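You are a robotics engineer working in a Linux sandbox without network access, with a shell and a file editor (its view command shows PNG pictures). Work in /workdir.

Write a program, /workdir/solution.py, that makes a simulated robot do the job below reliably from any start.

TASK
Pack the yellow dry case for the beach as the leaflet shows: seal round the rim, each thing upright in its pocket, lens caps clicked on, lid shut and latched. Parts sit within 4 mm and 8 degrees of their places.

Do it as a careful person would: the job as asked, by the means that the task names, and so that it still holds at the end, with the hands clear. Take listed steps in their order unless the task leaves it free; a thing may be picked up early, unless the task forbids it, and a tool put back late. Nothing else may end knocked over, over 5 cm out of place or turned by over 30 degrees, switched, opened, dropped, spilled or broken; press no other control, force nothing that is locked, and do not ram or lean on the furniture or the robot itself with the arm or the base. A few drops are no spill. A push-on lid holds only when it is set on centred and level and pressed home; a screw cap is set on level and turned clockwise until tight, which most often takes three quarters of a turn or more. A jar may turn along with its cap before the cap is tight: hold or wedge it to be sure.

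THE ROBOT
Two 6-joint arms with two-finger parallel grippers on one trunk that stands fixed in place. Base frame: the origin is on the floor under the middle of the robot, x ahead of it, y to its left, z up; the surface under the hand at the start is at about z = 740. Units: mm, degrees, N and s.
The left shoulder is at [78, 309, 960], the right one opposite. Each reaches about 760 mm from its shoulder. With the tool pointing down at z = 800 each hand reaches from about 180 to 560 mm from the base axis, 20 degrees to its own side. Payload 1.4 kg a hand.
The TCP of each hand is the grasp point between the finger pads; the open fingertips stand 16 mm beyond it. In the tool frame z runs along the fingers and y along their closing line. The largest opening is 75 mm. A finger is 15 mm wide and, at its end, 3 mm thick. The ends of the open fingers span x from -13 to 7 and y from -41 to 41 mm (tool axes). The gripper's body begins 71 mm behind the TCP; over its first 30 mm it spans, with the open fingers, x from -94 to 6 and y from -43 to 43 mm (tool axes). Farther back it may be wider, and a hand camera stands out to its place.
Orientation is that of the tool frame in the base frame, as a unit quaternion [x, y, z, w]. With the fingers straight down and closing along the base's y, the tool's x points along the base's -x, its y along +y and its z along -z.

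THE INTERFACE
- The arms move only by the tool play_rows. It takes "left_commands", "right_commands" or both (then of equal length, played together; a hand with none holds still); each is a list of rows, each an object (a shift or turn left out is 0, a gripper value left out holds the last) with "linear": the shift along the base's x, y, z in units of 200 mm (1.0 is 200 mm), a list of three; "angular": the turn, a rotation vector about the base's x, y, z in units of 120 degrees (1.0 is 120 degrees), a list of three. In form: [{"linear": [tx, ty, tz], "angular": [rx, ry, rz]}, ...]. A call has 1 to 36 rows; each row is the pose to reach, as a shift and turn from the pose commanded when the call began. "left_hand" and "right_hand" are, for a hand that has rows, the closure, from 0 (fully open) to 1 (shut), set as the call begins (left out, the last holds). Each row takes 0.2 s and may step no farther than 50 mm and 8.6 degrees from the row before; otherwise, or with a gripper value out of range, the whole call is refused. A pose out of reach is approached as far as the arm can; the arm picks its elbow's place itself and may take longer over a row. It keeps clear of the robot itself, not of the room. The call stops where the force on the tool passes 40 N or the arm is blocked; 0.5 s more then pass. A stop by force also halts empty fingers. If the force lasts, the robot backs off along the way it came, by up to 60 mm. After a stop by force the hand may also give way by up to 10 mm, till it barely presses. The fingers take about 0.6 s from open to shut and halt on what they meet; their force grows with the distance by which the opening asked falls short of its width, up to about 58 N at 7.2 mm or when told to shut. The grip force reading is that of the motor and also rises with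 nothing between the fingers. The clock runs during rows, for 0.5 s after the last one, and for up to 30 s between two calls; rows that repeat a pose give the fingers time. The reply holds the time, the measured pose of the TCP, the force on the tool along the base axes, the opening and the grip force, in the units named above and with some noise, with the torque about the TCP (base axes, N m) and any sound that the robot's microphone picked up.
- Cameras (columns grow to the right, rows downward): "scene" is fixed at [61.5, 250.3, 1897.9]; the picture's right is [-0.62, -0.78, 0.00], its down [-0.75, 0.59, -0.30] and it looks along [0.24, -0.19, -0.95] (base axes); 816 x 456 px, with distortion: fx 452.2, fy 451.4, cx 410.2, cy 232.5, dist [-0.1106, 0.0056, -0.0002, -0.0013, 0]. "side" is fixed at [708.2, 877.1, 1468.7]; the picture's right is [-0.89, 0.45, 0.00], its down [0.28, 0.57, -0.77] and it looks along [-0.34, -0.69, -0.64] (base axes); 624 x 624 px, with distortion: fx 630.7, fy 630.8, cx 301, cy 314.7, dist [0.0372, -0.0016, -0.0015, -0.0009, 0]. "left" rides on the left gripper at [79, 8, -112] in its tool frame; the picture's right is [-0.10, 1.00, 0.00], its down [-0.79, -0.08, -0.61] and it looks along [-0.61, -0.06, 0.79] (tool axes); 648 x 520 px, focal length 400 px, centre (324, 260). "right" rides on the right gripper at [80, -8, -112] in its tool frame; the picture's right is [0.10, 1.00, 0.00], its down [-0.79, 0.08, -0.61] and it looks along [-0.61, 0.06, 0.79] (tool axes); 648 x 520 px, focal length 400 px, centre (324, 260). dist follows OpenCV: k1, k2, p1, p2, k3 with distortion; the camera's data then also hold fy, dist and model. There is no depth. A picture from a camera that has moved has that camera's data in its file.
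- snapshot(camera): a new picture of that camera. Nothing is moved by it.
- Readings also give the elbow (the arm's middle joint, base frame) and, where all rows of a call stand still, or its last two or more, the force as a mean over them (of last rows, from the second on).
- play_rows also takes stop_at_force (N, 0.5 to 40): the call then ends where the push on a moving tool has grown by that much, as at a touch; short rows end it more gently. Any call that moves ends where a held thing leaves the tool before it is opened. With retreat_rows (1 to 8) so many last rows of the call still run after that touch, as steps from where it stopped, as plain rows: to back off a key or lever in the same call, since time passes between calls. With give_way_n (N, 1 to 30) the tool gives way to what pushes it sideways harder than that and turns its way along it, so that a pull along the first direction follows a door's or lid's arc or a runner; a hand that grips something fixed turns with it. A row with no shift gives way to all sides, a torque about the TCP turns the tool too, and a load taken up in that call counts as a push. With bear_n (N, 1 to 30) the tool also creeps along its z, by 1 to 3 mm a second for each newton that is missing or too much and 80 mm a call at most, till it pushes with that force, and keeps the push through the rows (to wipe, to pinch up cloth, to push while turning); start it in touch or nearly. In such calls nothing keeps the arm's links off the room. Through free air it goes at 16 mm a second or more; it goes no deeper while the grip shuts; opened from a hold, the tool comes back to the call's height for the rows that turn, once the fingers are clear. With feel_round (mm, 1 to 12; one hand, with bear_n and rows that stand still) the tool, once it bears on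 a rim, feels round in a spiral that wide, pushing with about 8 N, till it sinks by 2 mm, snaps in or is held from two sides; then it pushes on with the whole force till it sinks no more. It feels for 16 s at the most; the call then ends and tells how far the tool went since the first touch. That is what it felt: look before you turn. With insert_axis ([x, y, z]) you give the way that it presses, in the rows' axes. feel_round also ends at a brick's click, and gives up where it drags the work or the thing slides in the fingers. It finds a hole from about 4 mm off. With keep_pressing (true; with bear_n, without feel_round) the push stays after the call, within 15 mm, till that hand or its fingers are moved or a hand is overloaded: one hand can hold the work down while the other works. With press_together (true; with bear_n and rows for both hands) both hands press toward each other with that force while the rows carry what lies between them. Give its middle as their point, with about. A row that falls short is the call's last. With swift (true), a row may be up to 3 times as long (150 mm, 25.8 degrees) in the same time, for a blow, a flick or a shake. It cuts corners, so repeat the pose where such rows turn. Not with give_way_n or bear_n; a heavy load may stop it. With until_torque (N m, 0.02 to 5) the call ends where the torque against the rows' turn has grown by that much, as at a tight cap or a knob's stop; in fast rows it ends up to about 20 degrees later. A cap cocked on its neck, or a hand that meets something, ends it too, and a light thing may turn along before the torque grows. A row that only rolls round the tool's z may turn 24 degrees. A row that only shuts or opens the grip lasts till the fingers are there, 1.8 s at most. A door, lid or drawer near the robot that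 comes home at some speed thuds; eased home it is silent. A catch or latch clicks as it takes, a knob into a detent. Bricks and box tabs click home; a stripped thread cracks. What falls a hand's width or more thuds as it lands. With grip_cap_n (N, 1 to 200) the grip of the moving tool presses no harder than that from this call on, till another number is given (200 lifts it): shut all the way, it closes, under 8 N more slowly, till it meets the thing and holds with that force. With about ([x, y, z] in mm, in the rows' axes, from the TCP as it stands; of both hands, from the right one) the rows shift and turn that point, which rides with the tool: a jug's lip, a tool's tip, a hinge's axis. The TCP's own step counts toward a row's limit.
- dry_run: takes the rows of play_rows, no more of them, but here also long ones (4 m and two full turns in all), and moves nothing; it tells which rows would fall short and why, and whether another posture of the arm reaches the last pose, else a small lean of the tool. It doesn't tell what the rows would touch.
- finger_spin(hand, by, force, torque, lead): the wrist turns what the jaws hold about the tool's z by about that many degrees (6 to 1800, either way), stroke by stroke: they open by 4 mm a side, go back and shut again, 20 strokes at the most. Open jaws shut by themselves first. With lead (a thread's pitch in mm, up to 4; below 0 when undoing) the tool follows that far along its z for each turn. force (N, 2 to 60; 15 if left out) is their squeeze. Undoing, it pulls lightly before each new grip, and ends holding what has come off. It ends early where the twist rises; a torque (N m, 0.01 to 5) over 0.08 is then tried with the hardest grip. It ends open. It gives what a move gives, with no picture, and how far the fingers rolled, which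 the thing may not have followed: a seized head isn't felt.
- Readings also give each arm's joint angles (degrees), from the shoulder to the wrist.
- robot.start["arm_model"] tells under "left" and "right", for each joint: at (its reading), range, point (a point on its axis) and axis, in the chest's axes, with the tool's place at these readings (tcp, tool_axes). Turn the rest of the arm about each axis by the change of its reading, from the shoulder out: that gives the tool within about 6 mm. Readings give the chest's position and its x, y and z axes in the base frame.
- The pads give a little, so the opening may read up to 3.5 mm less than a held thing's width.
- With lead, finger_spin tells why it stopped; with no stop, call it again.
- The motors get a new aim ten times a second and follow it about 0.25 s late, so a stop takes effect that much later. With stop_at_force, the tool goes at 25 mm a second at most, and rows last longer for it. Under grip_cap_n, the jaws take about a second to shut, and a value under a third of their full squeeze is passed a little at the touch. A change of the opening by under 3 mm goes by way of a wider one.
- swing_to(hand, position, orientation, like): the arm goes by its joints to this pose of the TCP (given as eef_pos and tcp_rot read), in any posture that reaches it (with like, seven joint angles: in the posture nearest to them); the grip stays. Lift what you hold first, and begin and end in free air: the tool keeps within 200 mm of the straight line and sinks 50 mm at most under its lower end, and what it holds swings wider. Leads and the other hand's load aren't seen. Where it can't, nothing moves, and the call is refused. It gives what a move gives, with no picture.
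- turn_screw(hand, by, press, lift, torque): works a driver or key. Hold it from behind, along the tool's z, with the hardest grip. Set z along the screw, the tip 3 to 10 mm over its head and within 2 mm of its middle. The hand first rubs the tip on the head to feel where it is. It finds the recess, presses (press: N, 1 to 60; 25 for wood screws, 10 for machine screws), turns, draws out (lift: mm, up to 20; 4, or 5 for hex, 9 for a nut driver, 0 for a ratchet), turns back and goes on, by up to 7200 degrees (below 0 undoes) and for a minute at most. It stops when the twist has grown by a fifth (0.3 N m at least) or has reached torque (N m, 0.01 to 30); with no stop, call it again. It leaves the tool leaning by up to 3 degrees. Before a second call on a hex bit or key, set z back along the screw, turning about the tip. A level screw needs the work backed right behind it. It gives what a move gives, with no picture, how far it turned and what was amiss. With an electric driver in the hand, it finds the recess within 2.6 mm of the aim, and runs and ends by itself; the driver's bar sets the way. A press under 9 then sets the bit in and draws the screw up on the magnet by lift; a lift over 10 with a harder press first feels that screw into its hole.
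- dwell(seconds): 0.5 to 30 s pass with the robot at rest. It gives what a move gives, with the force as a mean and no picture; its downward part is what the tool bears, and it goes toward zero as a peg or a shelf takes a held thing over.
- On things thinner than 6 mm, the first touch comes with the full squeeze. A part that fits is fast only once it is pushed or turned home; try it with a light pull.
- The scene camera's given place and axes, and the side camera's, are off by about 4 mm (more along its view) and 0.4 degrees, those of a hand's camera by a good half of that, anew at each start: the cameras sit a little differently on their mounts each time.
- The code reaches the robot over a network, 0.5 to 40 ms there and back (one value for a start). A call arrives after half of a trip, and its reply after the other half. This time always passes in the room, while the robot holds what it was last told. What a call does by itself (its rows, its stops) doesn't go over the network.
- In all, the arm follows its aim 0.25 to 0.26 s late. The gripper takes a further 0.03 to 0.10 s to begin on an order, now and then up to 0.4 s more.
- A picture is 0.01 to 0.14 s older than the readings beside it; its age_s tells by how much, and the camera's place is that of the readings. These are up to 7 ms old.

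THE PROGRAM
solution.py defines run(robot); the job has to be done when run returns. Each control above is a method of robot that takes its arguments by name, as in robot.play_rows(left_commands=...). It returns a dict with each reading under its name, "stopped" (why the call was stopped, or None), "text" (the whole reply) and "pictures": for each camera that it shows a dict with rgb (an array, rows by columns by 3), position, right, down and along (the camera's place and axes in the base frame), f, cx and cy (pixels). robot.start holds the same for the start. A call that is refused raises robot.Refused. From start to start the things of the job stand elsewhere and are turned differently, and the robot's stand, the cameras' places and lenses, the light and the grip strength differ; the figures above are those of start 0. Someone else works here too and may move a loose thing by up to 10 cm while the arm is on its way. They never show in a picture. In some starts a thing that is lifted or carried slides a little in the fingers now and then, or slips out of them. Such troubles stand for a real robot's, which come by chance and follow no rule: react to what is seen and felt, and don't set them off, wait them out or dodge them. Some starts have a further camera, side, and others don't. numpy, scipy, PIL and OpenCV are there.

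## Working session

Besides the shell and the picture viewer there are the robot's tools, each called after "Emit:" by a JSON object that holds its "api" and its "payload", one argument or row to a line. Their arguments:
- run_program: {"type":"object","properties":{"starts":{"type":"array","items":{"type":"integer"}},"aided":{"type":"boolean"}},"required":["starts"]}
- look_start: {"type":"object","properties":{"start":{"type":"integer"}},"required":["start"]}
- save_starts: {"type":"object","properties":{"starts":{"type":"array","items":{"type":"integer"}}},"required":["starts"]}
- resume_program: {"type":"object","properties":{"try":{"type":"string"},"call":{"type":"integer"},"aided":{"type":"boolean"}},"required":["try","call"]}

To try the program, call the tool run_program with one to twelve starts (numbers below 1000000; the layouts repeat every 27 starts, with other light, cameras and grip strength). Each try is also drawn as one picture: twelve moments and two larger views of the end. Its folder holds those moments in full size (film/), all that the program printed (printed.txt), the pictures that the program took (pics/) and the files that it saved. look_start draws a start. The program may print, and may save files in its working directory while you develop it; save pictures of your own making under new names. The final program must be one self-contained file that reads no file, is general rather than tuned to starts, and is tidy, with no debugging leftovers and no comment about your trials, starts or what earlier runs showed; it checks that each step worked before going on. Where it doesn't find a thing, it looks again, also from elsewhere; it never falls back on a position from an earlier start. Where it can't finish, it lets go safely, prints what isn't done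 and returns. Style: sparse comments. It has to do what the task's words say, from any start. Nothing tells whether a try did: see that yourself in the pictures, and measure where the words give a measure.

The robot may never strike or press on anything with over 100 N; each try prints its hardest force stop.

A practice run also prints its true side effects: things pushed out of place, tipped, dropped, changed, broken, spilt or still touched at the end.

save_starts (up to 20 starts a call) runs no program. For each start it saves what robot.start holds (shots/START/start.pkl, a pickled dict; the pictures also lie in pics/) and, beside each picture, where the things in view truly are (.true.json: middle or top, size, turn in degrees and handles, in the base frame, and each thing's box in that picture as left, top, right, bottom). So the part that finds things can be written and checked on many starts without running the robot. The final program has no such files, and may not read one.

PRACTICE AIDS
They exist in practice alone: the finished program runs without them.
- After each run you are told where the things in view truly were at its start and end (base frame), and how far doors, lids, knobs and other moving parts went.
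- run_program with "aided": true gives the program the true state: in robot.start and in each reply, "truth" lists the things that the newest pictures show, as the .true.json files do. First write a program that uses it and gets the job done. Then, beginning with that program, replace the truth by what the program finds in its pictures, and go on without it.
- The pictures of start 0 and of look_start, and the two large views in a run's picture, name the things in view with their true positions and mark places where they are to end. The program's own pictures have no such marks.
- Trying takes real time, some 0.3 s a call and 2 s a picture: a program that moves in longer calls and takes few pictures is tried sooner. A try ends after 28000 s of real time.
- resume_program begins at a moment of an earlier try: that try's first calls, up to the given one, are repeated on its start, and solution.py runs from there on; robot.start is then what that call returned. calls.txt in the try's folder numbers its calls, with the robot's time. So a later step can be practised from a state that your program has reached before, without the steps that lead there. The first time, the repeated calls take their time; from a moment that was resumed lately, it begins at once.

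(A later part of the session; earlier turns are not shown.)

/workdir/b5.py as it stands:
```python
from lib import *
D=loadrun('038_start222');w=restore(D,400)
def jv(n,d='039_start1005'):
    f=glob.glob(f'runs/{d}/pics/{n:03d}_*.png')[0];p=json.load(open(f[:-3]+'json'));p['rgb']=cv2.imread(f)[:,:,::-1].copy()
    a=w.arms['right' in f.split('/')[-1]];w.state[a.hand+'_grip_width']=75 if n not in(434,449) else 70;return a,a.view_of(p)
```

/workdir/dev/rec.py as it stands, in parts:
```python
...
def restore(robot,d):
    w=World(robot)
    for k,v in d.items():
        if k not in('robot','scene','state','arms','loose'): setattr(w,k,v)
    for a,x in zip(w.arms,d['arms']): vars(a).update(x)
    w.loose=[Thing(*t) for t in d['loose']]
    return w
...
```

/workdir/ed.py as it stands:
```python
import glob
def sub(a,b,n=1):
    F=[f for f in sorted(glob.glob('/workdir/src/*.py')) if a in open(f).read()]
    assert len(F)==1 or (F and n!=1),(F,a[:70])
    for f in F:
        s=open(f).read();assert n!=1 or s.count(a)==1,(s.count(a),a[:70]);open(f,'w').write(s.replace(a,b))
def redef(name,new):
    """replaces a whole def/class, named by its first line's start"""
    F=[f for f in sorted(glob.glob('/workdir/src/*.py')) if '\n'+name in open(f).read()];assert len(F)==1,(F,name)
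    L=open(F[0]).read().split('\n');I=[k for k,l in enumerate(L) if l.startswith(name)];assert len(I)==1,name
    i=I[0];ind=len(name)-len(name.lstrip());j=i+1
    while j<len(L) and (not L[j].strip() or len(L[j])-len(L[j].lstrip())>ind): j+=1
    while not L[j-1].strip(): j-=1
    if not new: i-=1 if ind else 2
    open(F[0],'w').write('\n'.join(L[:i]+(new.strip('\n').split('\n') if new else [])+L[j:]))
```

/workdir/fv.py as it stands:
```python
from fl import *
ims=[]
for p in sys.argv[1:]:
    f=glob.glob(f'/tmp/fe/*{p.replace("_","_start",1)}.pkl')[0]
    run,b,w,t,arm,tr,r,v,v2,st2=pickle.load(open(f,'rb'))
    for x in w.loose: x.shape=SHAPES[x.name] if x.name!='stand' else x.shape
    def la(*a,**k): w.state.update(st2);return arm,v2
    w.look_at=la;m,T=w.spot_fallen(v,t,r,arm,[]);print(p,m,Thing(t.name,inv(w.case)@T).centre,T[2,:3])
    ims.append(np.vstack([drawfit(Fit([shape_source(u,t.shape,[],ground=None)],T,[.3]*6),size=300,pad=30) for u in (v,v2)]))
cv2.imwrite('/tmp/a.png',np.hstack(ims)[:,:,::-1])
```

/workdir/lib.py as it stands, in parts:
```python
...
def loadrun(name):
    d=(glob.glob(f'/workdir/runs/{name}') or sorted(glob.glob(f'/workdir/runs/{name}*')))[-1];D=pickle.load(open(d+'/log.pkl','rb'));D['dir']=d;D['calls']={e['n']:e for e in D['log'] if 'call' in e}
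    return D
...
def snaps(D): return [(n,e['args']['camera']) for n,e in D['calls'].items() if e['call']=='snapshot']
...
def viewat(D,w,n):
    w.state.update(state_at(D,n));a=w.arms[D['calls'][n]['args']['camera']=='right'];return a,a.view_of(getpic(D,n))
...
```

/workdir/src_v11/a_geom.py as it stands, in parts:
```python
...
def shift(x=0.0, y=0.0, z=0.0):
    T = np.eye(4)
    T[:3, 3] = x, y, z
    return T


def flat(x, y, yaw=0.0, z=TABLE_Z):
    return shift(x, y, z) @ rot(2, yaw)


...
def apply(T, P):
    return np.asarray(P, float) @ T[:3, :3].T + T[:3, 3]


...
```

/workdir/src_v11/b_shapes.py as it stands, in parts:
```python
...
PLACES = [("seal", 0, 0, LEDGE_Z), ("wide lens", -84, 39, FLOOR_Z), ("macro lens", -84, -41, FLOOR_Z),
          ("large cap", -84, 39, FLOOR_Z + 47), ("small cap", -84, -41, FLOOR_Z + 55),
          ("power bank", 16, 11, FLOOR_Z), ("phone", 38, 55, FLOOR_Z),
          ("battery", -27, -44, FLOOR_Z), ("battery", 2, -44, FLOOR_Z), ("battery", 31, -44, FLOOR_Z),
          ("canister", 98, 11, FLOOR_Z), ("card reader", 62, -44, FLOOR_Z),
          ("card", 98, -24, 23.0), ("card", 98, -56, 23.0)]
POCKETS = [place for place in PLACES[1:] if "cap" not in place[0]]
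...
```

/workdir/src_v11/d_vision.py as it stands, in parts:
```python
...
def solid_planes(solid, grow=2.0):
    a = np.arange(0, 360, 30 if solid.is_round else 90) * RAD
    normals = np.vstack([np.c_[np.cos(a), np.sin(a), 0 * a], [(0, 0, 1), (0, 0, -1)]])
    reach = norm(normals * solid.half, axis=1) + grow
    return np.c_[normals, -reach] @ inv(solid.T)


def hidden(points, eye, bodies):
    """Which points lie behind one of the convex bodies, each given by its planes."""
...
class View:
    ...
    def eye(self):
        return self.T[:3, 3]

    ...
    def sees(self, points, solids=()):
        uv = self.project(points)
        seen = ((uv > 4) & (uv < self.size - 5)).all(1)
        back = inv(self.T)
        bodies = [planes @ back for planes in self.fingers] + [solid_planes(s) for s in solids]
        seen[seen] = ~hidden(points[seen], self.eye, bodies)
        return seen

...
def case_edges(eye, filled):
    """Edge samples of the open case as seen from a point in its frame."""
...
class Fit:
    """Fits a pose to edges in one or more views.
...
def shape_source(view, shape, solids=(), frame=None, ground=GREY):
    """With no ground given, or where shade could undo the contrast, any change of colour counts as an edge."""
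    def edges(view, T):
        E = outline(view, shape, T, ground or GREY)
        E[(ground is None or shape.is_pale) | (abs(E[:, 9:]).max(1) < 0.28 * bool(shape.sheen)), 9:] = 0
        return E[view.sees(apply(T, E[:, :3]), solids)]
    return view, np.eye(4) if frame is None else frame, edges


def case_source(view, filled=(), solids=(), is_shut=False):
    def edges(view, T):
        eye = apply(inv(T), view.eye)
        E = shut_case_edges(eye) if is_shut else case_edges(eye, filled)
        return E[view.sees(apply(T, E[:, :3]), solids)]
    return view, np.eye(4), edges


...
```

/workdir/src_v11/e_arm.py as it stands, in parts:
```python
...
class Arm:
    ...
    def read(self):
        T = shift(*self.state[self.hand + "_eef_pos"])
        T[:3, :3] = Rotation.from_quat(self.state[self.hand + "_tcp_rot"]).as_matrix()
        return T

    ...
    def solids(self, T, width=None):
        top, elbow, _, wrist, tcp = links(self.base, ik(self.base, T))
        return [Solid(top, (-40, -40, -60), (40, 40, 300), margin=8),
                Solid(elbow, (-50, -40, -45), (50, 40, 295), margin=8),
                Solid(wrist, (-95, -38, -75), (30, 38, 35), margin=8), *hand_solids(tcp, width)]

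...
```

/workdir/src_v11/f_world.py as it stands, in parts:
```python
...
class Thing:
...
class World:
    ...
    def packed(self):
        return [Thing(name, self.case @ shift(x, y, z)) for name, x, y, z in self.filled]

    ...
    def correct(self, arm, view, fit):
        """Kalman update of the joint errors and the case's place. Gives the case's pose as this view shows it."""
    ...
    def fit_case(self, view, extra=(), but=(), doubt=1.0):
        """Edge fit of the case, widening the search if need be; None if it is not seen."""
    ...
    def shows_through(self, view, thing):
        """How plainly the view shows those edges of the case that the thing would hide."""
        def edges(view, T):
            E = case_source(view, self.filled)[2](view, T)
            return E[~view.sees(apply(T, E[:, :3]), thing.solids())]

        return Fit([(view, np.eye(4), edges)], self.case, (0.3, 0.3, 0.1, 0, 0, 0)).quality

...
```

```bash
cd /workdir && export OMP_NUM_THREADS=1; python3 - <<'E'
from ed import *
sub('''        def edges(view, T):
            E = case_source(view, self.filled)[2](view, T)
            return E[~view.sees(apply(T, E[:, :3]), thing.solids())]

        return Fit([(view, np.eye(4), edges)], self.case, (0.3, 0.3, 0.1, 0, 0, 0)).quality
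''','''        E = case_edges(apply(inv(self.case), view.eye), self.filled)
        points, others = apply(self.case, E[:, :3]), [s for t in self.packed() for s in t.solids()]
        E = E[view.sees(points, others) & ~view.sees(points, thing.solids())]
        return Fit([(view, np.eye(4), lambda *_: E)], self.case, (0.3, 0.3, 0.1, 0, 0, 0)).quality
''')
E
cat > rc.py <<'E'
exec(open('b5.py').read())
def roll(w,a,v):
    f=w.fit_case(v,doubt=1.5);case=w.correct(a,v,f);v.T=w.case@inv(case)@v.T;out=[]
    for p in POCKETS:
        w.filled.remove(p);out.append(w.shows_through(v,Thing(p[0],w.case@shift(*p[1:]))));w.filled.append(p)
    return (100*np.array(out)).round().astype(int)
w.filled=list(PLACES);w.case=flat(442,109,-94);w.loose=[]
print([p[0] for p in POCKETS])
for n in (747,459,461): print(n,roll(w,*jv(n)))
for d in sorted(glob.glob('runs/040*')+glob.glob('runs/037*')):
    D=loadrun(d[5:]);n=[e['n'] for e in D['log'] if e.get('tag')=='plan' and e['name']=='lid'][0];w=restore(D,n)
    print(d[5:],roll(w,*viewat(D,w,max(k for k,c in snaps(D) if k<=n))))
E
python3 - < rc.py 2>&1 | head -40
```

```text
['wide lens', 'macro lens', 'power bank', 'phone', 'battery', 'battery', 'battery', 'canister', 'card reader', 'card', 'card']
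747 [44 49  0  3 31 84  5 20 42 42 53]
459 [19 40 12 39 19 17 51 81 73 91 83]
461 [43 68 11 40  8  4 53 30 13 68 50]
037_start163 [34  6 14 52 40 10 15 22 38 41 28]
037_start176 [58 23  0 41 10 34  3  2 20 43 26]
037_start189 [68 59  9 23 22 41  8 32 47 30 28]
037_start191 [59 39  0 65 15 10 15 14 46 57 28]
037_start194 [51 37  0 35 12 28  8 20 26 24 34]
037_start196 [36 20 11 37 24  2  7 18 26 60 27]
037_start198 [60 23  8 48 34 37  7 22 46 66 36]
037_start200 [31 68  3  8 30 14 23 29 39 63 66]
037_start203 [36 25  0 39  7 26  4  2 16 45 45]
037_start205 [64 26 15 43 48 36  8 21 44 56 34]
037_start207 [17 68 12 13 24 51 22 19 47 60 59]
037_start211 [54 54  4 49 45 44 22 33 65 61 60]
040_start1005 [38 43  0  7 20 33  6 10 35 58 27]
040_start1012 [14 40  1 64 10 21 10 23 25 67 27]
040_start1013 [44 56  0 64 11 35  7  5 27 42 30]
040_start1014 [10 26  1 22 15 18 27 29 17 76 62]
040_start1015 [48 10  9 53 42 11 12 16 46 62 68]
040_start1016 [47 27  0 70 31 30 15 21 62 45 33]
040_start1017 [ 4 64  0  5 14 23  7 14 27 50 41]
040_start1018 [29 21  5  2 14 14  2  8 43 56 52]
040_start1019 [71 20  0 28 12 27  6 12 42 55 52]
040_start1020 [71 33  3 44 26  9 10 18 36 62 47]
040_start1021 [62 42  1 48 16 40 18 38 45 59 65]
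040_start1022 [55 44  0 47 13 40 14  7 29 46 31]
```

```bash
cd /workdir && export OMP_NUM_THREADS=1; python3 - <<'E'
from ed import *
sub("~view.sees(points, thing.solids())]","hidden(points, view.eye, [solid_planes(s, -0.5) for s in thing.solids()])]")
E
python3 - < rc.py 2>&1 | head -40; python3 - 025_32_381 025_32_407 025_44_318 027_5_334 < fv.py 2>&1 | head
```

```text
['wide lens', 'macro lens', 'power bank', 'phone', 'battery', 'battery', 'battery', 'canister', 'card reader', 'card', 'card']
747 [ 0  0  1  0  1 83  1 22 37 65 25]
459 [ 0  0 17  3 30  1 65 50 47 58 29]
461 [ 0  0 15  2  4  2 21 27  7 66  0]
037_start163 [ 0  0  5 57  0  0  2 19 43  0 16]
037_start176 [ 0  0  0 47  4  3  1  0 17 63 28]
037_start189 [ 0  0  0 34 12 11  3  0 43 13  9]
037_start191 [ 0  0  0 54  2  2  3 14 44 69 21]
037_start194 [ 0  0  0 42  0  4  2 15 25 11 32]
037_start196 [ 0  0  7 10  4  2  2 18 19  0 12]
037_start198 [ 0  0  1 36  0  7  4 20 52  0 32]
037_start200 [ 0  0  0  4  4  3  3 20 27 26 22]
037_start203 [ 0  0  0 38  0  5  1  0 19 65 74]
037_start205 [ 0  0  2  1  0  7  2 18 45  0 29]
037_start207 [ 0  0  0  4  8  3  1  4 33 80  9]
037_start211 [ 0  0  7 42 20  8  7 21  0 81 17]
040_start1005 [ 0  0  0  2  2  0  2 15 32 77  8]
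040_start1012 [ 0  0  2 58  8  7  3  0  2 80 27]
040_start1013 [ 0  0  0 52  4  3  0  0 18 56 15]
040_start1014 [ 0  0  1  9  4 15 30 23  7 85 18]
040_start1015 [ 0  0  1 52  0  0  4  9 53  0 79]
040_start1016 [ 0  0  1 50 12  5  2 20 40 59 22]
040_start1017 [ 0  0  0  3  0  0  2  5 19 72 17]
040_start1018 [ 0  0  2  0 13  3  1 10 45 73 23]
040_start1019 [ 0  0  0  2  1  1  4  3 42 55 82]
040_start1020 [ 0  0  1  6  0  3  4 14 41  0 63]
040_start1021 [ 0  0  2 39  5  8  6 27  0 80 24]
040_start1022 [ 0  0  0 40  2  5  1  6 28 71  8]
025_32_381 1.208274097445295 [ -66.71 -104.39   26.  ] [ 0. -0. -1.]
025_32_407 1.059326579038382 [ -64.45 -111.34   23.38] [-0.51  0.05 -0.86]
025_44_318 1.0643970358240753 [ -57.81 -112.88   26.  ] [ 0.  0. -1.]
027_5_334 0.8103349393923323 [ -67.32 -120.17   34.62] [-0.09  0.51 -0.86]
```

```bash
cd /workdir && python3 - <<'E'
from ed import *
sub('''        """How plainly the view shows those edges of the case that the thing would hide."""
''','''        """How plainly the view shows those edges of the case that a bulky thing would hide."""
        if thing.shape.size.min() < 15:
            return 0
''')
E
cat dev/fault.py; cat dev/skip.py | head -30
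```

```text
# dev only: lets chosen things fall while they are carried
_travel=Arm.travel;_play=Arm.play;FAULT=dict(arm=None,todo=False)
def travel(self,T,solids,opening=None,load=None,pace=40):
    if load is not None and FAULT['todo']: FAULT.update(arm=self,todo=False)
    return _travel(self,T,solids,opening,load,pace)
def play(self,aims,opening=None,**o):
    if FAULT['arm'] is not self: return _play(self,aims,opening,**o)
    FAULT['arm']=None;k=int(RNG.uniform(0,.95)*len(aims));NOTE('FAULT',k=k,of=len(aims))
    if k: _play(self,aims[:k])
    _play(self,(aims[k:k+3]+aims[-1:]*3)[:3],self.opening+4);_play(self,[self.command]*3,0)
    return 'the held thing left the tool'
Arm.travel,Arm.play=travel,play
def finish(world):
    global RNG
    RNG=np.random.default_rng(int(abs(world.robot.start['left_eef_pos'][0])*100)+SEED)
    pick=RNG.choice(14,NFAULT,replace=False,p=np.array(WEIGHT)/sum(WEIGHT))
    for k,place in enumerate(PLACES):
        if place not in world.filled:
            FAULT['todo']=k in pick
            try: pack(world, place)
            except Setback as t:
                NOTE("SKIP",why=str(t)); print("SKIP",t)
                return
    shut_lid(world)
    for side in (-1, 1): shut_latch(world, side)
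    print("done")
_lp=World.likely_places
World.likely_places=lambda s,t:itertools.islice(_lp(s,t),5 if t.is_sure else 99)
SEED,NFAULT,WEIGHT=1,2,[1,1.5,1.5,1.2,1.2,2,4,1,.5,.5,1.5,1.5,1,.5]

def finish(world):
    for place in PLACES:
        if place not in world.filled:
            try: pack(world, place)
            except Setback as t:
                NOTE("SKIP",why=str(t)); print("SKIP",t)
                if 'lens' in place[0]: return
    shut_lid(world)
    for side in (-1, 1):
        shut_latch(world, side)
    print("done")
```

```bash
cd /workdir && sed -i 's/^SEED,NFAULT,WEIGHT=.*/SEED,NFAULT,WEIGHT=2,3,[1,1,1,1,1,1,.7,1,1.2,1.4,1,1,1,1]/; s/5 if t.is_sure/9 if t.is_sure/' dev/fault.py && cat src/*.py dev/rec.py dev/fault.py > solution.py && python3 -m py_compile solution.py
```

```text
(no output)
```

Emit:
{"api": "run_program", "payload": {
  "starts": [1023,1024,1025,1026,1027,1028,1029,1030,1031,1033,1034,1035],
  "aided": true
}}

```text
start 1023: the program ran to its end; ended at 1554 s after 702 calls; force stops 0; side effects: none; picture: runs/041_start1023/film.png
truly, at the start (base frame, mm): dry case middle [506.0, 125.0, 766.0], turned -85.0 degrees; wide lens middle [420.0, 452.0, 767.0], turned 116.0 degrees; macro lens middle [444.0, 549.0, 771.0], turned 115.0 degrees; spare phone middle [564.0, -220.0, 779.0], turned -90.0 degrees; camera card middle [514.0, -180.0, 762.0], turned -90.0 degrees; camera card middle [514.0, -260.0, 762.0], turned -90.0 degrees; orange power bank middle [342.0, -204.0, 769.0], turned -139.0 degrees; spare battery middle [294.0, -367.0, 766.0], turned 4.0 degrees; spare battery middle [453.0, -66.0, 766.0], turned 119.0 degrees; spare battery middle [457.0, -263.0, 766.0], turned 4.0 degrees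; pocket card reader middle [359.0, -294.0, 763.0], turned 179.0 degrees; silica gel canister middle [550.0, -89.0, 763.0], turned 112.0 degrees; case seal middle [619.0, 469.0, 746.0], turned -102.0 degrees; large lens cap middle [398.0, 355.0, 746.0], turned -179.0 degrees; small lens cap middle [327.0, 223.0, 746.0], turned -108.0 degrees; left dry case latch middle [376.0, 182.0, 769.0], turned to 65.0 degrees (shut 0.0, open 65.0)
truly, at the end (base frame, mm): dry case middle [507.0, 126.0, 766.0], turned -86.0 degrees; wide lens middle [540.0, 212.0, 779.0], turned -101.0 degrees; macro lens middle [460.0, 207.0, 783.0], turned 109.0 degrees; spare phone middle [565.0, 93.0, 785.0], turned -86.0 degrees; camera card middle [491.0, 27.0, 779.0], turned -85.0 degrees; camera card middle [460.0, 25.0, 779.0], turned -86.0 degrees; orange power bank middle [520.0, 110.0, 781.0], turned -87.0 degrees; spare battery middle [466.0, 91.0, 778.0], turned 95.0 degrees; spare battery middle [462.0, 150.0, 778.0], turned -86.0 degrees; spare battery middle [464.0, 120.0, 778.0], turned 94.0 degrees; pocket card reader middle [468.0, 60.0, 775.0], turned -86.0 degrees; silica gel canister middle [527.0, 29.0, 775.0], turned 147.0 degrees; case seal middle [508.0, 126.0, 782.0], turned -86.0 degrees; large lens cap middle [540.0, 212.0, 806.0], turned -9.0 degrees; small lens cap middle [460.0, 207.0, 814.0], turned 106.0 degrees; left dry case latch middle [397.0, 186.0, 787.0], turned to 0.0 degrees (shut 0.0, open 65.0)
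truly, parts that move: left dry case latch turns from 0 (shut) to 65 (open) degrees: 65 at the start, 0 to 65 on the way, 0 at the end; right dry case latch turns from 0 (shut) to 65 (open) degrees: 65 at the start, 0 to 65 on the way, 0 at the end; dry case lid turns from 0 (shut) to 122 (open) degrees: 122 at the start, -0 to 122 on the way, -0 at the end
done

start 1024: the program ran to its end; ended at 309 s after 121 calls; force stops 0; side effects: none; picture: runs/041_start1024/film.png
truly, at the start (base frame, mm): dry case middle [511.0, 111.0, 766.0], turned -86.0 degrees; wide lens middle [318.0, 604.0, 767.0], turned -165.0 degrees; macro lens middle [368.0, 407.0, 771.0], turned 40.0 degrees; spare phone middle [532.0, -184.0, 779.0], turned -89.0 degrees; camera card middle [482.0, -145.0, 762.0], turned -89.0 degrees; camera card middle [483.0, -225.0, 762.0], turned -89.0 degrees; orange power bank middle [381.0, -265.0, 769.0], turned -6.0 degrees; spare battery middle [374.0, -109.0, 766.0], turned 22.0 degrees; spare battery middle [274.0, -34.0, 766.0], turned 90.0 degrees; spare battery middle [618.0, -70.0, 766.0], turned 175.0 degrees; pocket card reader middle [617.0, -385.0, 763.0], turned 17.0 degrees; silica gel canister middle [333.0, 70.0, 763.0], turned 16.0 degrees; case seal middle [564.0, 504.0, 746.0], turned -78.0 degrees; large lens cap middle [382.0, 502.0, 746.0], turned 135.0 degrees; small lens cap middle [322.0, 304.0, 746.0], turned -33.0 degrees; left dry case latch middle [381.0, 169.0, 769.0], turned to 65.0 degrees (shut 0.0, open 65.0)
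truly, at the end (base frame, mm): dry case middle [511.0, 111.0, 766.0], turned -86.0 degrees; wide lens middle [318.0, 604.0, 767.0], turned -165.0 degrees; macro lens middle [368.0, 407.0, 771.0], turned 41.0 degrees; spare phone middle [532.0, -184.0, 779.0], turned -89.0 degrees; camera card middle [482.0, -145.0, 762.0], turned -89.0 degrees; camera card middle [483.0, -225.0, 762.0], turned -89.0 degrees; orange power bank middle [381.0, -265.0, 769.0], turned -6.0 degrees; spare battery middle [374.0, -109.0, 766.0], turned 22.0 degrees; spare battery middle [274.0, -34.0, 766.0], turned 90.0 degrees; spare battery middle [618.0, -70.0, 766.0], turned 175.0 degrees; pocket card reader middle [617.0, -385.0, 763.0], turned 17.0 degrees; silica gel canister middle [333.0, 70.0, 763.0], turned 16.0 degrees; case seal middle [465.0, 375.0, 793.0], turned -103.0 degrees; large lens cap middle [382.0, 502.0, 746.0], turned 135.0 degrees; small lens cap middle [322.0, 304.0, 746.0], turned -33.0 degrees; left dry case latch middle [382.0, 170.0, 769.0], turned to 65.0 degrees (shut 0.0, open 65.0)
truly, parts that move: left dry case latch turns from 0 (shut) to 65 (open) degrees: 65 at the start, 65 to 65 on the way, 65 at the end; right dry case latch turns from 0 (shut) to 65 (open) degrees: 65 at the start, 65 to 65 on the way, 65 at the end
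SKIP the seal is not to be found

start 1025: the program ran to its end; ended at 1416 s after 666 calls; force stops 0; side effects: none; picture: runs/041_start1025/film.png
truly, at the start (base frame, mm): dry case middle [488.0, 43.0, 766.0], turned -89.0 degrees; wide lens middle [392.0, 480.0, 767.0], turned -178.0 degrees; macro lens middle [678.0, 194.0, 771.0], turned -24.0 degrees; spare phone middle [657.0, -236.0, 779.0], turned -93.0 degrees; camera card middle [609.0, -193.0, 762.0], turned -93.0 degrees; camera card middle [605.0, -273.0, 762.0], turned -93.0 degrees; orange power bank middle [529.0, -241.0, 769.0], turned -100.0 degrees; spare battery middle [471.0, -366.0, 766.0], turned 108.0 degrees; spare battery middle [453.0, -293.0, 766.0], turned -171.0 degrees; spare battery middle [343.0, 146.0, 766.0], turned -26.0 degrees; pocket card reader middle [321.0, -244.0, 763.0], turned -16.0 degrees; silica gel canister middle [352.0, -402.0, 763.0], turned -56.0 degrees; case seal middle [678.0, 404.0, 746.0], turned 153.0 degrees; large lens cap middle [438.0, 384.0, 746.0], turned 88.0 degrees; small lens cap middle [428.0, 256.0, 746.0], turned 59.0 degrees; left dry case latch middle [362.0, 108.0, 769.0], turned to 65.0 degrees (shut 0.0, open 65.0)
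truly, at the end (base frame, mm): dry case middle [489.0, 43.0, 766.0], turned -89.0 degrees; wide lens middle [526.0, 129.0, 779.0], turned -143.0 degrees; macro lens middle [447.0, 125.0, 783.0], turned -68.0 degrees; spare phone middle [545.0, 7.0, 785.0], turned -89.0 degrees; camera card middle [436.0, -56.0, 779.0], turned -89.0 degrees; camera card middle [468.0, -55.0, 779.0], turned -89.0 degrees; orange power bank middle [501.0, 28.0, 781.0], turned -89.0 degrees; spare battery middle [447.0, 12.0, 778.0], turned 91.0 degrees; spare battery middle [445.0, 40.0, 778.0], turned -89.0 degrees; spare battery middle [445.0, 70.0, 778.0], turned -88.0 degrees; pocket card reader middle [447.0, -20.0, 775.0], turned -89.0 degrees; silica gel canister middle [503.0, -55.0, 775.0], turned -25.0 degrees; case seal middle [489.0, 44.0, 782.0], turned 91.0 degrees; large lens cap middle [526.0, 129.0, 806.0], turned -62.0 degrees; small lens cap middle [447.0, 125.0, 814.0], turned 75.0 degrees; left dry case latch middle [383.0, 109.0, 787.0], turned to 0.0 degrees (shut 0.0, open 65.0)
truly, parts that move: left dry case latch turns from 0 (shut) to 65 (open) degrees: 65 at the start, 0 to 65 on the way, 0 at the end; right dry case latch turns from 0 (shut) to 65 (open) degrees: 65 at the start, 0 to 65 on the way, 0 at the end; dry case lid turns from 0 (shut) to 122 (open) degrees: 122 at the start, -0 to 122 on the way, -0 at the end
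done

start 1026: the program ran to its end; ended at 1239 s after 607 calls; force stops 0; side effects: none; picture: runs/041_start1026/film.png
truly, at the start (base frame, mm): dry case middle [398.0, 46.0, 766.0], turned -91.0 degrees; wide lens middle [245.0, 548.0, 767.0], turned 92.0 degrees; macro lens middle [226.0, 334.0, 771.0], turned 72.0 degrees; spare phone middle [454.0, -234.0, 779.0], turned -86.0 degrees; camera card middle [402.0, -197.0, 762.0], turned -86.0 degrees; camera card middle [408.0, -277.0, 762.0], turned -86.0 degrees; orange power bank middle [305.0, -352.0, 769.0], turned -176.0 degrees; spare battery middle [236.0, -144.0, 766.0], turned -131.0 degrees; spare battery middle [314.0, -295.0, 766.0], turned -33.0 degrees; spare battery middle [235.0, -210.0, 766.0], turned -91.0 degrees; pocket card reader middle [337.0, -180.0, 763.0], turned -18.0 degrees; silica gel canister middle [253.0, -292.0, 763.0], turned 80.0 degrees; case seal middle [451.0, 449.0, 746.0], turned -96.0 degrees; large lens cap middle [207.0, 452.0, 746.0], turned -17.0 degrees; small lens cap middle [212.0, 246.0, 746.0], turned 169.0 degrees; left dry case latch middle [274.0, 117.0, 769.0], turned to 65.0 degrees (shut 0.0, open 65.0)
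truly, at the end (base frame, mm): dry case middle [406.0, 43.0, 766.0], turned -89.0 degrees; wide lens middle [445.0, 128.0, 779.0], turned 19.0 degrees; macro lens middle [365.0, 126.0, 783.0], turned -62.0 degrees; spare phone middle [462.0, 5.0, 785.0], turned -89.0 degrees; camera card middle [384.0, -55.0, 779.0], turned -89.0 degrees; camera card middle [353.0, -57.0, 779.0], turned -89.0 degrees; orange power bank middle [419.0, 27.0, 781.0], turned -89.0 degrees; spare battery middle [364.0, 39.0, 778.0], turned 91.0 degrees; spare battery middle [364.0, 11.0, 778.0], turned -89.0 degrees; spare battery middle [363.0, 69.0, 778.0], turned -89.0 degrees; pocket card reader middle [364.0, -20.0, 775.0], turned -89.0 degrees; silica gel canister middle [419.0, -56.0, 775.0], turned 171.0 degrees; case seal middle [406.0, 42.0, 782.0], turned -89.0 degrees; large lens cap middle [445.0, 128.0, 806.0], turned 12.0 degrees; small lens cap middle [365.0, 126.0, 814.0], turned 20.0 degrees; left dry case latch middle [300.0, 109.0, 787.0], turned to 0.1 degrees (shut 0.0, open 65.0)
truly, parts that move: left dry case latch turns from 0 (shut) to 65 (open) degrees: 65 at the start, 0 to 65 on the way, 0.1 at the end; right dry case latch turns from 0 (shut) to 65 (open) degrees: 65 at the start, 0.1 to 65 on the way, 0.1 at the end; dry case lid turns from 0 (shut) to 122 (open) degrees: 122 at the start, -0 to 122 on the way, -0 at the end
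done

start 1027: the program ran to its end; ended at 369 s after 143 calls; force stops 0; side effects: none; picture: runs/041_start1027/film.png
truly, at the start (base frame, mm): dry case middle [517.0, 50.0, 766.0], turned -90.0 degrees; wide lens middle [369.0, 388.0, 767.0], turned -86.0 degrees; macro lens middle [386.0, 308.0, 771.0], turned -125.0 degrees; spare phone middle [604.0, -253.0, 779.0], turned -87.0 degrees; camera card middle [552.0, -215.0, 762.0], turned -87.0 degrees; camera card middle [556.0, -295.0, 762.0], turned -87.0 degrees; orange power bank middle [533.0, -126.0, 769.0], turned -180.0 degrees; spare battery middle [395.0, -397.0, 766.0], turned 116.0 degrees; spare battery middle [341.0, -105.0, 766.0], turned 61.0 degrees; spare battery middle [736.0, -115.0, 766.0], turned -14.0 degrees; pocket card reader middle [342.0, -255.0, 763.0], turned -151.0 degrees; silica gel canister middle [479.0, -221.0, 763.0], turned 0.0 degrees; case seal middle [657.0, 388.0, 746.0], turned -159.0 degrees; large lens cap middle [422.0, 619.0, 746.0], turned -66.0 degrees; small lens cap middle [369.0, 222.0, 746.0], turned 103.0 degrees; left dry case latch middle [392.0, 118.0, 769.0], turned to 65.0 degrees (shut 0.0, open 65.0)
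truly, at the end (base frame, mm): dry case middle [517.0, 50.0, 766.0], turned -90.0 degrees; wide lens middle [369.0, 388.0, 767.0], turned -86.0 degrees; macro lens middle [386.0, 308.0, 771.0], turned -125.0 degrees; spare phone middle [604.0, -253.0, 779.0], turned -87.0 degrees; camera card middle [552.0, -215.0, 762.0], turned -87.0 degrees; camera card middle [556.0, -295.0, 762.0], turned -87.0 degrees; orange power bank middle [532.0, -126.0, 769.0], turned -180.0 degrees; spare battery middle [395.0, -397.0, 766.0], turned 116.0 degrees; spare battery middle [341.0, -105.0, 766.0], turned 61.0 degrees; spare battery middle [736.0, -115.0, 766.0], turned -14.0 degrees; pocket card reader middle [342.0, -255.0, 763.0], turned -151.0 degrees; silica gel canister middle [479.0, -221.0, 763.0], turned 0.0 degrees; case seal middle [616.0, -7.0, 859.0], turned 104.0 degrees; large lens cap middle [422.0, 619.0, 746.0], turned -66.0 degrees; small lens cap middle [369.0, 222.0, 746.0], turned 103.0 degrees; left dry case latch middle [392.0, 118.0, 769.0], turned to 65.0 degrees (shut 0.0, open 65.0)
truly, parts that move: left dry case latch turns from 0 (shut) to 65 (open) degrees: 65 at the start, 65 to 65 on the way, 65 at the end; right dry case latch turns from 0 (shut) to 65 (open) degrees: 65 at the start, 65 to 65 on the way, 65 at the end; dry case lid turns from 0 (shut) to 122 (open) degrees: 122 at the start, 122 to 122 on the way, 122 at the end
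SKIP the seal is not to be found

start 1028: the program ran to its end; ended at 1517 s after 677 calls; force stops 0; side effects: none; picture: runs/041_start1028/film.png
truly, at the start (base frame, mm): dry case middle [468.0, 100.0, 766.0], turned -90.0 degrees; wide lens middle [402.0, 665.0, 767.0], turned -75.0 degrees; macro lens middle [609.0, 536.0, 771.0], turned 83.0 degrees; spare phone middle [573.0, -228.0, 779.0], turned -94.0 degrees; camera card middle [526.0, -185.0, 762.0], turned -94.0 degrees; camera card middle [520.0, -265.0, 762.0], turned -94.0 degrees; orange power bank middle [390.0, -133.0, 769.0], turned -49.0 degrees; spare battery middle [358.0, -385.0, 766.0], turned 20.0 degrees; spare battery middle [644.0, -166.0, 766.0], turned 104.0 degrees; spare battery middle [345.0, -212.0, 766.0], turned -91.0 degrees; pocket card reader middle [529.0, -108.0, 763.0], turned -130.0 degrees; silica gel canister middle [308.0, -136.0, 763.0], turned 105.0 degrees; case seal middle [687.0, 348.0, 746.0], turned -1.0 degrees; large lens cap middle [442.0, 419.0, 746.0], turned -90.0 degrees; small lens cap middle [360.0, 558.0, 746.0], turned 71.0 degrees; left dry case latch middle [342.0, 168.0, 769.0], turned to 65.0 degrees (shut 0.0, open 65.0)
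truly, at the end (base frame, mm): dry case middle [468.0, 100.0, 766.0], turned -90.0 degrees; wide lens middle [508.0, 184.0, 779.0], turned 28.0 degrees; macro lens middle [428.0, 184.0, 783.0], turned -36.0 degrees; spare phone middle [523.0, 61.0, 785.0], turned -90.0 degrees; camera card middle [412.0, 3.0, 779.0], turned -90.0 degrees; camera card middle [444.0, 1.0, 779.0], turned -90.0 degrees; orange power bank middle [479.0, 85.0, 781.0], turned -90.0 degrees; spare battery middle [425.0, 128.0, 778.0], turned 90.0 degrees; spare battery middle [424.0, 69.0, 778.0], turned -89.0 degrees; spare battery middle [426.0, 97.0, 778.0], turned -90.0 degrees; pocket card reader middle [425.0, 37.0, 775.0], turned 90.0 degrees; silica gel canister middle [480.0, 3.0, 775.0], turned 31.0 degrees; case seal middle [469.0, 101.0, 782.0], turned -90.0 degrees; large lens cap middle [508.0, 184.0, 806.0], turned -15.0 degrees; small lens cap middle [428.0, 184.0, 814.0], turned 146.0 degrees; left dry case latch middle [363.0, 168.0, 787.0], turned to 0.0 degrees (shut 0.0, open 65.0)
truly, parts that move: left dry case latch turns from 0 (shut) to 65 (open) degrees: 65 at the start, 0 to 65 on the way, 0 at the end; right dry case latch turns from 0 (shut) to 65 (open) degrees: 65 at the start, 0 to 65 on the way, 0 at the end; dry case lid turns from 0 (shut) to 122 (open) degrees: 122 at the start, -0 to 122 on the way, -0 at the end
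done

start 1029: the program ran to its end; ended at 1610 s after 613 calls; force stops 0; side effects: none; picture: runs/041_start1029/film.png
truly, at the start (base frame, mm): dry case middle [557.0, 212.0, 766.0], turned -44.0 degrees; wide lens middle [330.0, 779.0, 767.0], turned -23.0 degrees; macro lens middle [348.0, 440.0, 771.0], turned -178.0 degrees; spare phone middle [553.0, -142.0, 779.0], turned -109.0 degrees; camera card middle [519.0, -88.0, 762.0], turned -109.0 degrees; camera card middle [493.0, -163.0, 762.0], turned -109.0 degrees; orange power bank middle [395.0, -224.0, 769.0], turned 3.0 degrees; spare battery middle [407.0, -47.0, 766.0], turned 21.0 degrees; spare battery middle [342.0, -284.0, 766.0], turned -133.0 degrees; spare battery middle [547.0, -13.0, 766.0], turned 110.0 degrees; pocket card reader middle [283.0, 270.0, 763.0], turned -45.0 degrees; silica gel canister middle [404.0, -133.0, 763.0], turned -100.0 degrees; case seal middle [588.0, 638.0, 746.0], turned -52.0 degrees; large lens cap middle [342.0, 540.0, 746.0], turned -13.0 degrees; small lens cap middle [328.0, 357.0, 746.0], turned -47.0 degrees; left dry case latch middle [421.0, 169.0, 769.0], turned to 65.0 degrees (shut 0.0, open 65.0)
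truly, at the end (base frame, mm): dry case middle [557.0, 212.0, 766.0], turned -44.0 degrees; wide lens middle [523.0, 299.0, 779.0], turned -96.0 degrees; macro lens middle [468.0, 241.0, 783.0], turned 138.0 degrees; spare phone middle [623.0, 226.0, 785.0], turned -44.0 degrees; camera card middle [536.0, 44.0, 741.0], turned 44.0 degrees; camera card middle [612.0, 126.0, 779.0], turned -44.0 degrees; orange power bank middle [576.0, 210.0, 781.0], turned -44.0 degrees; spare battery middle [507.0, 200.0, 778.0], turned 137.0 degrees; spare battery middle [550.0, 159.0, 778.0], turned -44.0 degrees; spare battery middle [529.0, 179.0, 778.0], turned 136.0 degrees; pocket card reader middle [572.0, 139.0, 775.0], turned 136.0 degrees; silica gel canister middle [637.0, 152.0, 775.0], turned -115.0 degrees; case seal middle [557.0, 213.0, 782.0], turned -44.0 degrees; large lens cap middle [523.0, 299.0, 806.0], turned 154.0 degrees; small lens cap middle [468.0, 241.0, 814.0], turned 87.0 degrees; left dry case latch middle [422.0, 169.0, 769.0], turned to 65.0 degrees (shut 0.0, open 65.0)
truly, parts that move: left dry case latch turns from 0 (shut) to 65 (open) degrees: 65 at the start, 65 to 65 on the way, 65 at the end; dry case lid turns from 0 (shut) to 122 (open) degrees: 122 at the start, 122 to 122 on the way, 122 at the end; right dry case latch turns from 0 (shut) to 65 (open) degrees: 65 at the start, 65 to 65 on the way, 65 at the end
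SKIP no hand can bring the card to its place

start 1030: the program ran to its end; ended at 2081 s after 802 calls; force stops 0; side effects: dc left latch is still touched; picture: runs/041_start1030/film.png
truly, at the start (base frame, mm): dry case middle [492.0, 154.0, 766.0], turned -93.0 degrees; wide lens middle [343.0, 633.0, 767.0], turned 171.0 degrees; macro lens middle [316.0, 413.0, 771.0], turned 95.0 degrees; spare phone middle [562.0, -166.0, 779.0], turned -87.0 degrees; camera card middle [510.0, -128.0, 762.0], turned -87.0 degrees; camera card middle [514.0, -208.0, 762.0], turned -87.0 degrees; orange power bank middle [388.0, -55.0, 769.0], turned -76.0 degrees; spare battery middle [320.0, 23.0, 766.0], turned -143.0 degrees; spare battery middle [524.0, -27.0, 766.0], turned -124.0 degrees; spare battery middle [588.0, -32.0, 766.0], turned -139.0 degrees; pocket card reader middle [417.0, -216.0, 763.0], turned 128.0 degrees; silica gel canister middle [451.0, -108.0, 763.0], turned 151.0 degrees; case seal middle [694.0, 515.0, 746.0], turned 43.0 degrees; large lens cap middle [452.0, 550.0, 746.0], turned 46.0 degrees; small lens cap middle [398.0, 347.0, 746.0], turned -106.0 degrees; left dry case latch middle [370.0, 228.0, 769.0], turned to 65.0 degrees (shut 0.0, open 65.0)
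truly, at the end (base frame, mm): dry case middle [493.0, 155.0, 766.0], turned -93.0 degrees; wide lens middle [536.0, 237.0, 779.0], turned -88.0 degrees; macro lens middle [456.0, 241.0, 783.0], turned 2.0 degrees; spare phone middle [546.0, 115.0, 785.0], turned -92.0 degrees; camera card middle [432.0, 59.0, 779.0], turned -93.0 degrees; camera card middle [465.0, 59.0, 779.0], turned -93.0 degrees; orange power bank middle [503.0, 139.0, 781.0], turned -93.0 degrees; spare battery middle [447.0, 126.0, 778.0], turned -92.0 degrees; spare battery middle [451.0, 183.0, 778.0], turned -92.0 degrees; spare battery middle [450.0, 155.0, 778.0], turned -93.0 degrees; pocket card reader middle [447.0, 95.0, 775.0], turned 88.0 degrees; silica gel canister middle [500.0, 56.0, 775.0], turned 148.0 degrees; case seal middle [493.0, 155.0, 782.0], turned 88.0 degrees; large lens cap middle [536.0, 237.0, 806.0], turned 13.0 degrees; small lens cap middle [456.0, 241.0, 814.0], turned -21.0 degrees; left dry case latch middle [385.0, 227.0, 786.0], turned to 14.0 degrees (shut 0.0, open 65.0)
truly, parts that move: left dry case latch turns from 0 (shut) to 65 (open) degrees: 65 at the start, 14 to 65 on the way, 14 at the end; right dry case latch turns from 0 (shut) to 65 (open) degrees: 65 at the start, 65 to 65 on the way, 65 at the end; dry case lid turns from 0 (shut) to 122 (open) degrees: 122 at the start, -0 to 122 on the way, -0 at the end
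Traceback (most recent call last):
  File "solution.py", line 1069, in move
    return self.play(self.line(self.aim(T), pace, hold), opening, **options)
           ~~~~~~~~~^^^^^^^^^^^^^^^^^^^^^^^^^^^^^^^^^^^^^^^^^^^^^^^^^^^^^^^^
  File "solution.py", line 2904, in play
    if FAULT['arm'] is not self: return _play(self,aims,opening,**o)
                                        ~~~~~^^^^^^^^^^^^^^^^^^^^^^^
  File "solution.py", line 1050, in play
    reply = self.robot.play_rows(**{self.hand + "_commands": rows}, **options)
  File "solution.py", line 2864, in f
    if _tm.time()-s.t0>LIMIT: raise RuntimeError('dev time limit')
                              ^^^^^^^^^^^^^^^^^^^^^^^^^^^^^^^^^^^^
RuntimeError: dev time limit

start 1031: the program ran to its end; ended at 1224 s after 568 calls; force stops 0; side effects: none; picture: runs/041_start1031/film.png
truly, at the start (base frame, mm): dry case middle [467.0, 100.0, 766.0], turned -90.0 degrees; wide lens middle [309.0, 238.0, 767.0], turned 27.0 degrees; macro lens middle [339.0, 532.0, 771.0], turned 90.0 degrees; spare phone middle [601.0, -167.0, 779.0], turned -111.0 degrees; camera card middle [568.0, -112.0, 762.0], turned -111.0 degrees; camera card middle [540.0, -187.0, 762.0], turned -111.0 degrees; orange power bank middle [475.0, -132.0, 769.0], turned -83.0 degrees; spare battery middle [336.0, -274.0, 766.0], turned -139.0 degrees; spare battery middle [285.0, 158.0, 766.0], turned 92.0 degrees; spare battery middle [527.0, -341.0, 766.0], turned -147.0 degrees; pocket card reader middle [298.0, -180.0, 763.0], turned 179.0 degrees; silica gel canister middle [438.0, -273.0, 763.0], turned -104.0 degrees; case seal middle [571.0, 443.0, 746.0], turned 33.0 degrees; large lens cap middle [307.0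, 633.0, 746.0], turned 161.0 degrees; small lens cap middle [302.0, -2.0, 746.0], turned -17.0 degrees; left dry case latch middle [342.0, 168.0, 769.0], turned to 65.0 degrees (shut 0.0, open 65.0)
truly, at the end (base frame, mm): dry case middle [468.0, 100.0, 766.0], turned -90.0 degrees; wide lens middle [508.0, 184.0, 779.0], turned 87.0 degrees; macro lens middle [427.0, 185.0, 783.0], turned -5.0 degrees; spare phone middle [523.0, 62.0, 785.0], turned -90.0 degrees; camera card middle [412.0, 3.0, 779.0], turned -90.0 degrees; camera card middle [445.0, 2.0, 779.0], turned -90.0 degrees; orange power bank middle [480.0, 84.0, 781.0], turned -90.0 degrees; spare battery middle [425.0, 98.0, 778.0], turned -90.0 degrees; spare battery middle [425.0, 127.0, 778.0], turned 90.0 degrees; spare battery middle [423.0, 69.0, 778.0], turned -90.0 degrees; pocket card reader middle [424.0, 39.0, 775.0], turned 90.0 degrees; silica gel canister middle [480.0, 3.0, 775.0], turned 73.0 degrees; case seal middle [468.0, 100.0, 782.0], turned 90.0 degrees; large lens cap middle [508.0, 184.0, 806.0], turned 101.0 degrees; small lens cap middle [427.0, 185.0, 814.0], turned -122.0 degrees; left dry case latch middle [363.0, 168.0, 787.0], turned to 0.0 degrees (shut 0.0, open 65.0)
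truly, parts that move: left dry case latch turns from 0 (shut) to 65 (open) degrees: 65 at the start, -0 to 65 on the way, 0 at the end; right dry case latch turns from 0 (shut) to 65 (open) degrees: 65 at the start, 0 to 65 on the way, 0 at the end; dry case lid turns from 0 (shut) to 122 (open) degrees: 122 at the start, -0 to 122 on the way, -0 at the end
done

start 1033: the program ran to its end; ended at 1360 s after 641 calls; force stops 0; side effects: none; picture: runs/041_start1033/film.png
truly, at the start (base frame, mm): dry case middle [520.0, 103.0, 766.0], turned -104.0 degrees; wide lens middle [321.0, 609.0, 767.0], turned 27.0 degrees; macro lens middle [332.0, 335.0, 771.0], turned 11.0 degrees; spare phone middle [546.0, -272.0, 779.0], turned -105.0 degrees; camera card middle [508.0, -220.0, 762.0], turned -105.0 degrees; camera card middle [487.0, -298.0, 762.0], turned -105.0 degrees; orange power bank middle [363.0, -104.0, 769.0], turned -21.0 degrees; spare battery middle [375.0, -304.0, 766.0], turned 54.0 degrees; spare battery middle [327.0, -406.0, 766.0], turned 107.0 degrees; spare battery middle [640.0, -134.0, 766.0], turned 0.0 degrees; pocket card reader middle [492.0, -95.0, 763.0], turned 59.0 degrees; silica gel canister middle [373.0, -185.0, 763.0], turned -21.0 degrees; case seal middle [640.0, 503.0, 746.0], turned -30.0 degrees; large lens cap middle [408.0, 519.0, 746.0], turned -91.0 degrees; small lens cap middle [298.0, 190.0, 746.0], turned 167.0 degrees; left dry case latch middle [415.0, 200.0, 769.0], turned to 65.0 degrees (shut 0.0, open 65.0)
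truly, at the end (base frame, mm): dry case middle [521.0, 103.0, 766.0], turned -104.0 degrees; wide lens middle [579.0, 175.0, 779.0], turned -125.0 degrees; macro lens middle [502.0, 196.0, 783.0], turned -139.0 degrees; spare phone middle [566.0, 53.0, 785.0], turned -104.0 degrees; camera card middle [473.0, 15.0, 779.0], turned -104.0 degrees; camera card middle [443.0, 23.0, 779.0], turned -104.0 degrees; orange power bank middle [529.0, 86.0, 781.0], turned -104.0 degrees; spare battery middle [478.0, 113.0, 778.0], turned 76.0 degrees; spare battery middle [486.0, 140.0, 778.0], turned -104.0 degrees; spare battery middle [471.0, 85.0, 778.0], turned 76.0 degrees; pocket card reader middle [463.0, 53.0, 775.0], turned 75.0 degrees; silica gel canister middle [509.0, 6.0, 775.0], turned 10.0 degrees; case seal middle [521.0, 104.0, 782.0], turned -104.0 degrees; large lens cap middle [579.0, 175.0, 806.0], turned -119.0 degrees; small lens cap middle [502.0, 196.0, 814.0], turned 17.0 degrees; left dry case latch middle [436.0, 195.0, 787.0], turned to 0.0 degrees (shut 0.0, open 65.0)
truly, parts that move: left dry case latch turns from 0 (shut) to 65 (open) degrees: 65 at the start, -0 to 65 on the way, 0 at the end; right dry case latch turns from 0 (shut) to 65 (open) degrees: 65 at the start, 0 to 65 on the way, 0 at the end; dry case lid turns from 0 (shut) to 122 (open) degrees: 122 at the start, -0 to 122 on the way, -0 at the end
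done

start 1034: the program ran to its end; ended at 1309 s after 653 calls; force stops 0; side effects: none; picture: runs/041_start1034/film.png
truly, at the start (base frame, mm): dry case middle [435.0, 107.0, 766.0], turned -90.0 degrees; wide lens middle [249.0, 626.0, 767.0], turned 145.0 degrees; macro lens middle [273.0, 244.0, 771.0], turned -6.0 degrees; spare phone middle [514.0, -232.0, 779.0], turned -93.0 degrees; camera card middle [466.0, -189.0, 762.0], turned -93.0 degrees; camera card middle [462.0, -269.0, 762.0], turned -93.0 degrees; orange power bank middle [315.0, -202.0, 769.0], turned -151.0 degrees; spare battery middle [590.0, -90.0, 766.0], turned 41.0 degrees; spare battery middle [295.0, 4.0, 766.0], turned 15.0 degrees; spare battery middle [307.0, -74.0, 766.0], turned 20.0 degrees; pocket card reader middle [429.0, -348.0, 763.0], turned -82.0 degrees; silica gel canister middle [407.0, -250.0, 763.0], turned 173.0 degrees; case seal middle [484.0, 395.0, 746.0], turned 0.0 degrees; large lens cap middle [269.0, 470.0, 746.0], turned -100.0 degrees; small lens cap middle [430.0, 564.0, 746.0], turned 42.0 degrees; left dry case latch middle [309.0, 175.0, 769.0], turned to 65.0 degrees (shut 0.0, open 65.0)
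truly, at the end (base frame, mm): dry case middle [440.0, 106.0, 766.0], turned -90.0 degrees; wide lens middle [480.0, 191.0, 779.0], turned -155.0 degrees; macro lens middle [399.0, 191.0, 783.0], turned -96.0 degrees; spare phone middle [495.0, 68.0, 785.0], turned -90.0 degrees; camera card middle [385.0, 9.0, 779.0], turned -90.0 degrees; camera card middle [417.0, 7.0, 779.0], turned -90.0 degrees; orange power bank middle [452.0, 90.0, 781.0], turned -90.0 degrees; spare battery middle [397.0, 105.0, 778.0], turned 90.0 degrees; spare battery middle [397.0, 76.0, 778.0], turned -90.0 degrees; spare battery middle [397.0, 133.0, 778.0], turned 90.0 degrees; pocket card reader middle [397.0, 44.0, 775.0], turned -90.0 degrees; silica gel canister middle [452.0, 8.0, 775.0], turned 98.0 degrees; case seal middle [440.0, 106.0, 782.0], turned -90.0 degrees; large lens cap middle [480.0, 191.0, 806.0], turned -111.0 degrees; small lens cap middle [399.0, 191.0, 814.0], turned 87.0 degrees; left dry case latch middle [336.0, 174.0, 787.0], turned to 0.0 degrees (shut 0.0, open 65.0)
truly, parts that move: left dry case latch turns from 0 (shut) to 65 (open) degrees: 65 at the start, 0 to 65 on the way, 0 at the end; dry case lid turns from 0 (shut) to 122 (open) degrees: 122 at the start, -0 to 122 on the way, -0 at the end; right dry case latch turns from 0 (shut) to 65 (open) degrees: 65 at the start, -0 to 65 on the way, 0 at the end
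done

start 1035: the program ran to its end; ended at 1455 s after 666 calls; force stops 0; side effects: none; picture: runs/041_start1035/film.png
truly, at the start (base frame, mm): dry case middle [542.0, 171.0, 766.0], turned -82.0 degrees; wide lens middle [403.0, 689.0, 767.0], turned -151.0 degrees; macro lens middle [436.0, 391.0, 771.0], turned 102.0 degrees; spare phone middle [627.0, -77.0, 779.0], turned -63.0 degrees; camera card middle [564.0, -64.0, 762.0], turned -63.0 degrees; camera card middle [600.0, -135.0, 762.0], turned -63.0 degrees; orange power bank middle [438.0, -319.0, 769.0], turned 124.0 degrees; spare battery middle [375.0, 24.0, 766.0], turned 110.0 degrees; spare battery middle [383.0, -210.0, 766.0], turned 22.0 degrees; spare battery middle [516.0, -227.0, 766.0], turned 168.0 degrees; pocket card reader middle [375.0, -145.0, 763.0], turned 124.0 degrees; silica gel canister middle [424.0, -35.0, 763.0], turned -55.0 degrees; case seal middle [694.0, 556.0, 746.0], turned -73.0 degrees; large lens cap middle [478.0, 489.0, 746.0], turned -127.0 degrees; small lens cap middle [391.0, 529.0, 746.0], turned 160.0 degrees; left dry case latch middle [409.0, 220.0, 769.0], turned to 65.0 degrees (shut 0.0, open 65.0)
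truly, at the end (base frame, mm): dry case middle [542.0, 171.0, 766.0], turned -82.0 degrees; wide lens middle [570.0, 259.0, 779.0], turned 158.0 degrees; macro lens middle [490.0, 247.0, 783.0], turned 21.0 degrees; spare phone middle [603.0, 141.0, 785.0], turned -82.0 degrees; camera card middle [532.0, 70.0, 779.0], turned -82.0 degrees; camera card middle [500.0, 65.0, 779.0], turned -82.0 degrees; orange power bank middle [556.0, 156.0, 781.0], turned 98.0 degrees; spare battery middle [496.0, 192.0, 778.0], turned 98.0 degrees; spare battery middle [500.0, 163.0, 778.0], turned 98.0 degrees; spare battery middle [503.0, 135.0, 778.0], turned 99.0 degrees; pocket card reader middle [509.0, 104.0, 775.0], turned 98.0 degrees; silica gel canister middle [568.0, 75.0, 775.0], turned -77.0 degrees; case seal middle [543.0, 171.0, 782.0], turned -82.0 degrees; large lens cap middle [570.0, 259.0, 806.0], turned -133.0 degrees; small lens cap middle [490.0, 247.0, 814.0], turned -71.0 degrees; left dry case latch middle [429.0, 224.0, 787.0], turned to 0.0 degrees (shut 0.0, open 65.0)
truly, parts that move: left dry case latch turns from 0 (shut) to 65 (open) degrees: 65 at the start, 0 to 65 on the way, 0 at the end; right dry case latch turns from 0 (shut) to 65 (open) degrees: 65 at the start, 0 to 65 on the way, 0 at the end; dry case lid turns from 0 (shut) to 122 (open) degrees: 122 at the start, -0 to 122 on the way, -0 at the end
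done
```

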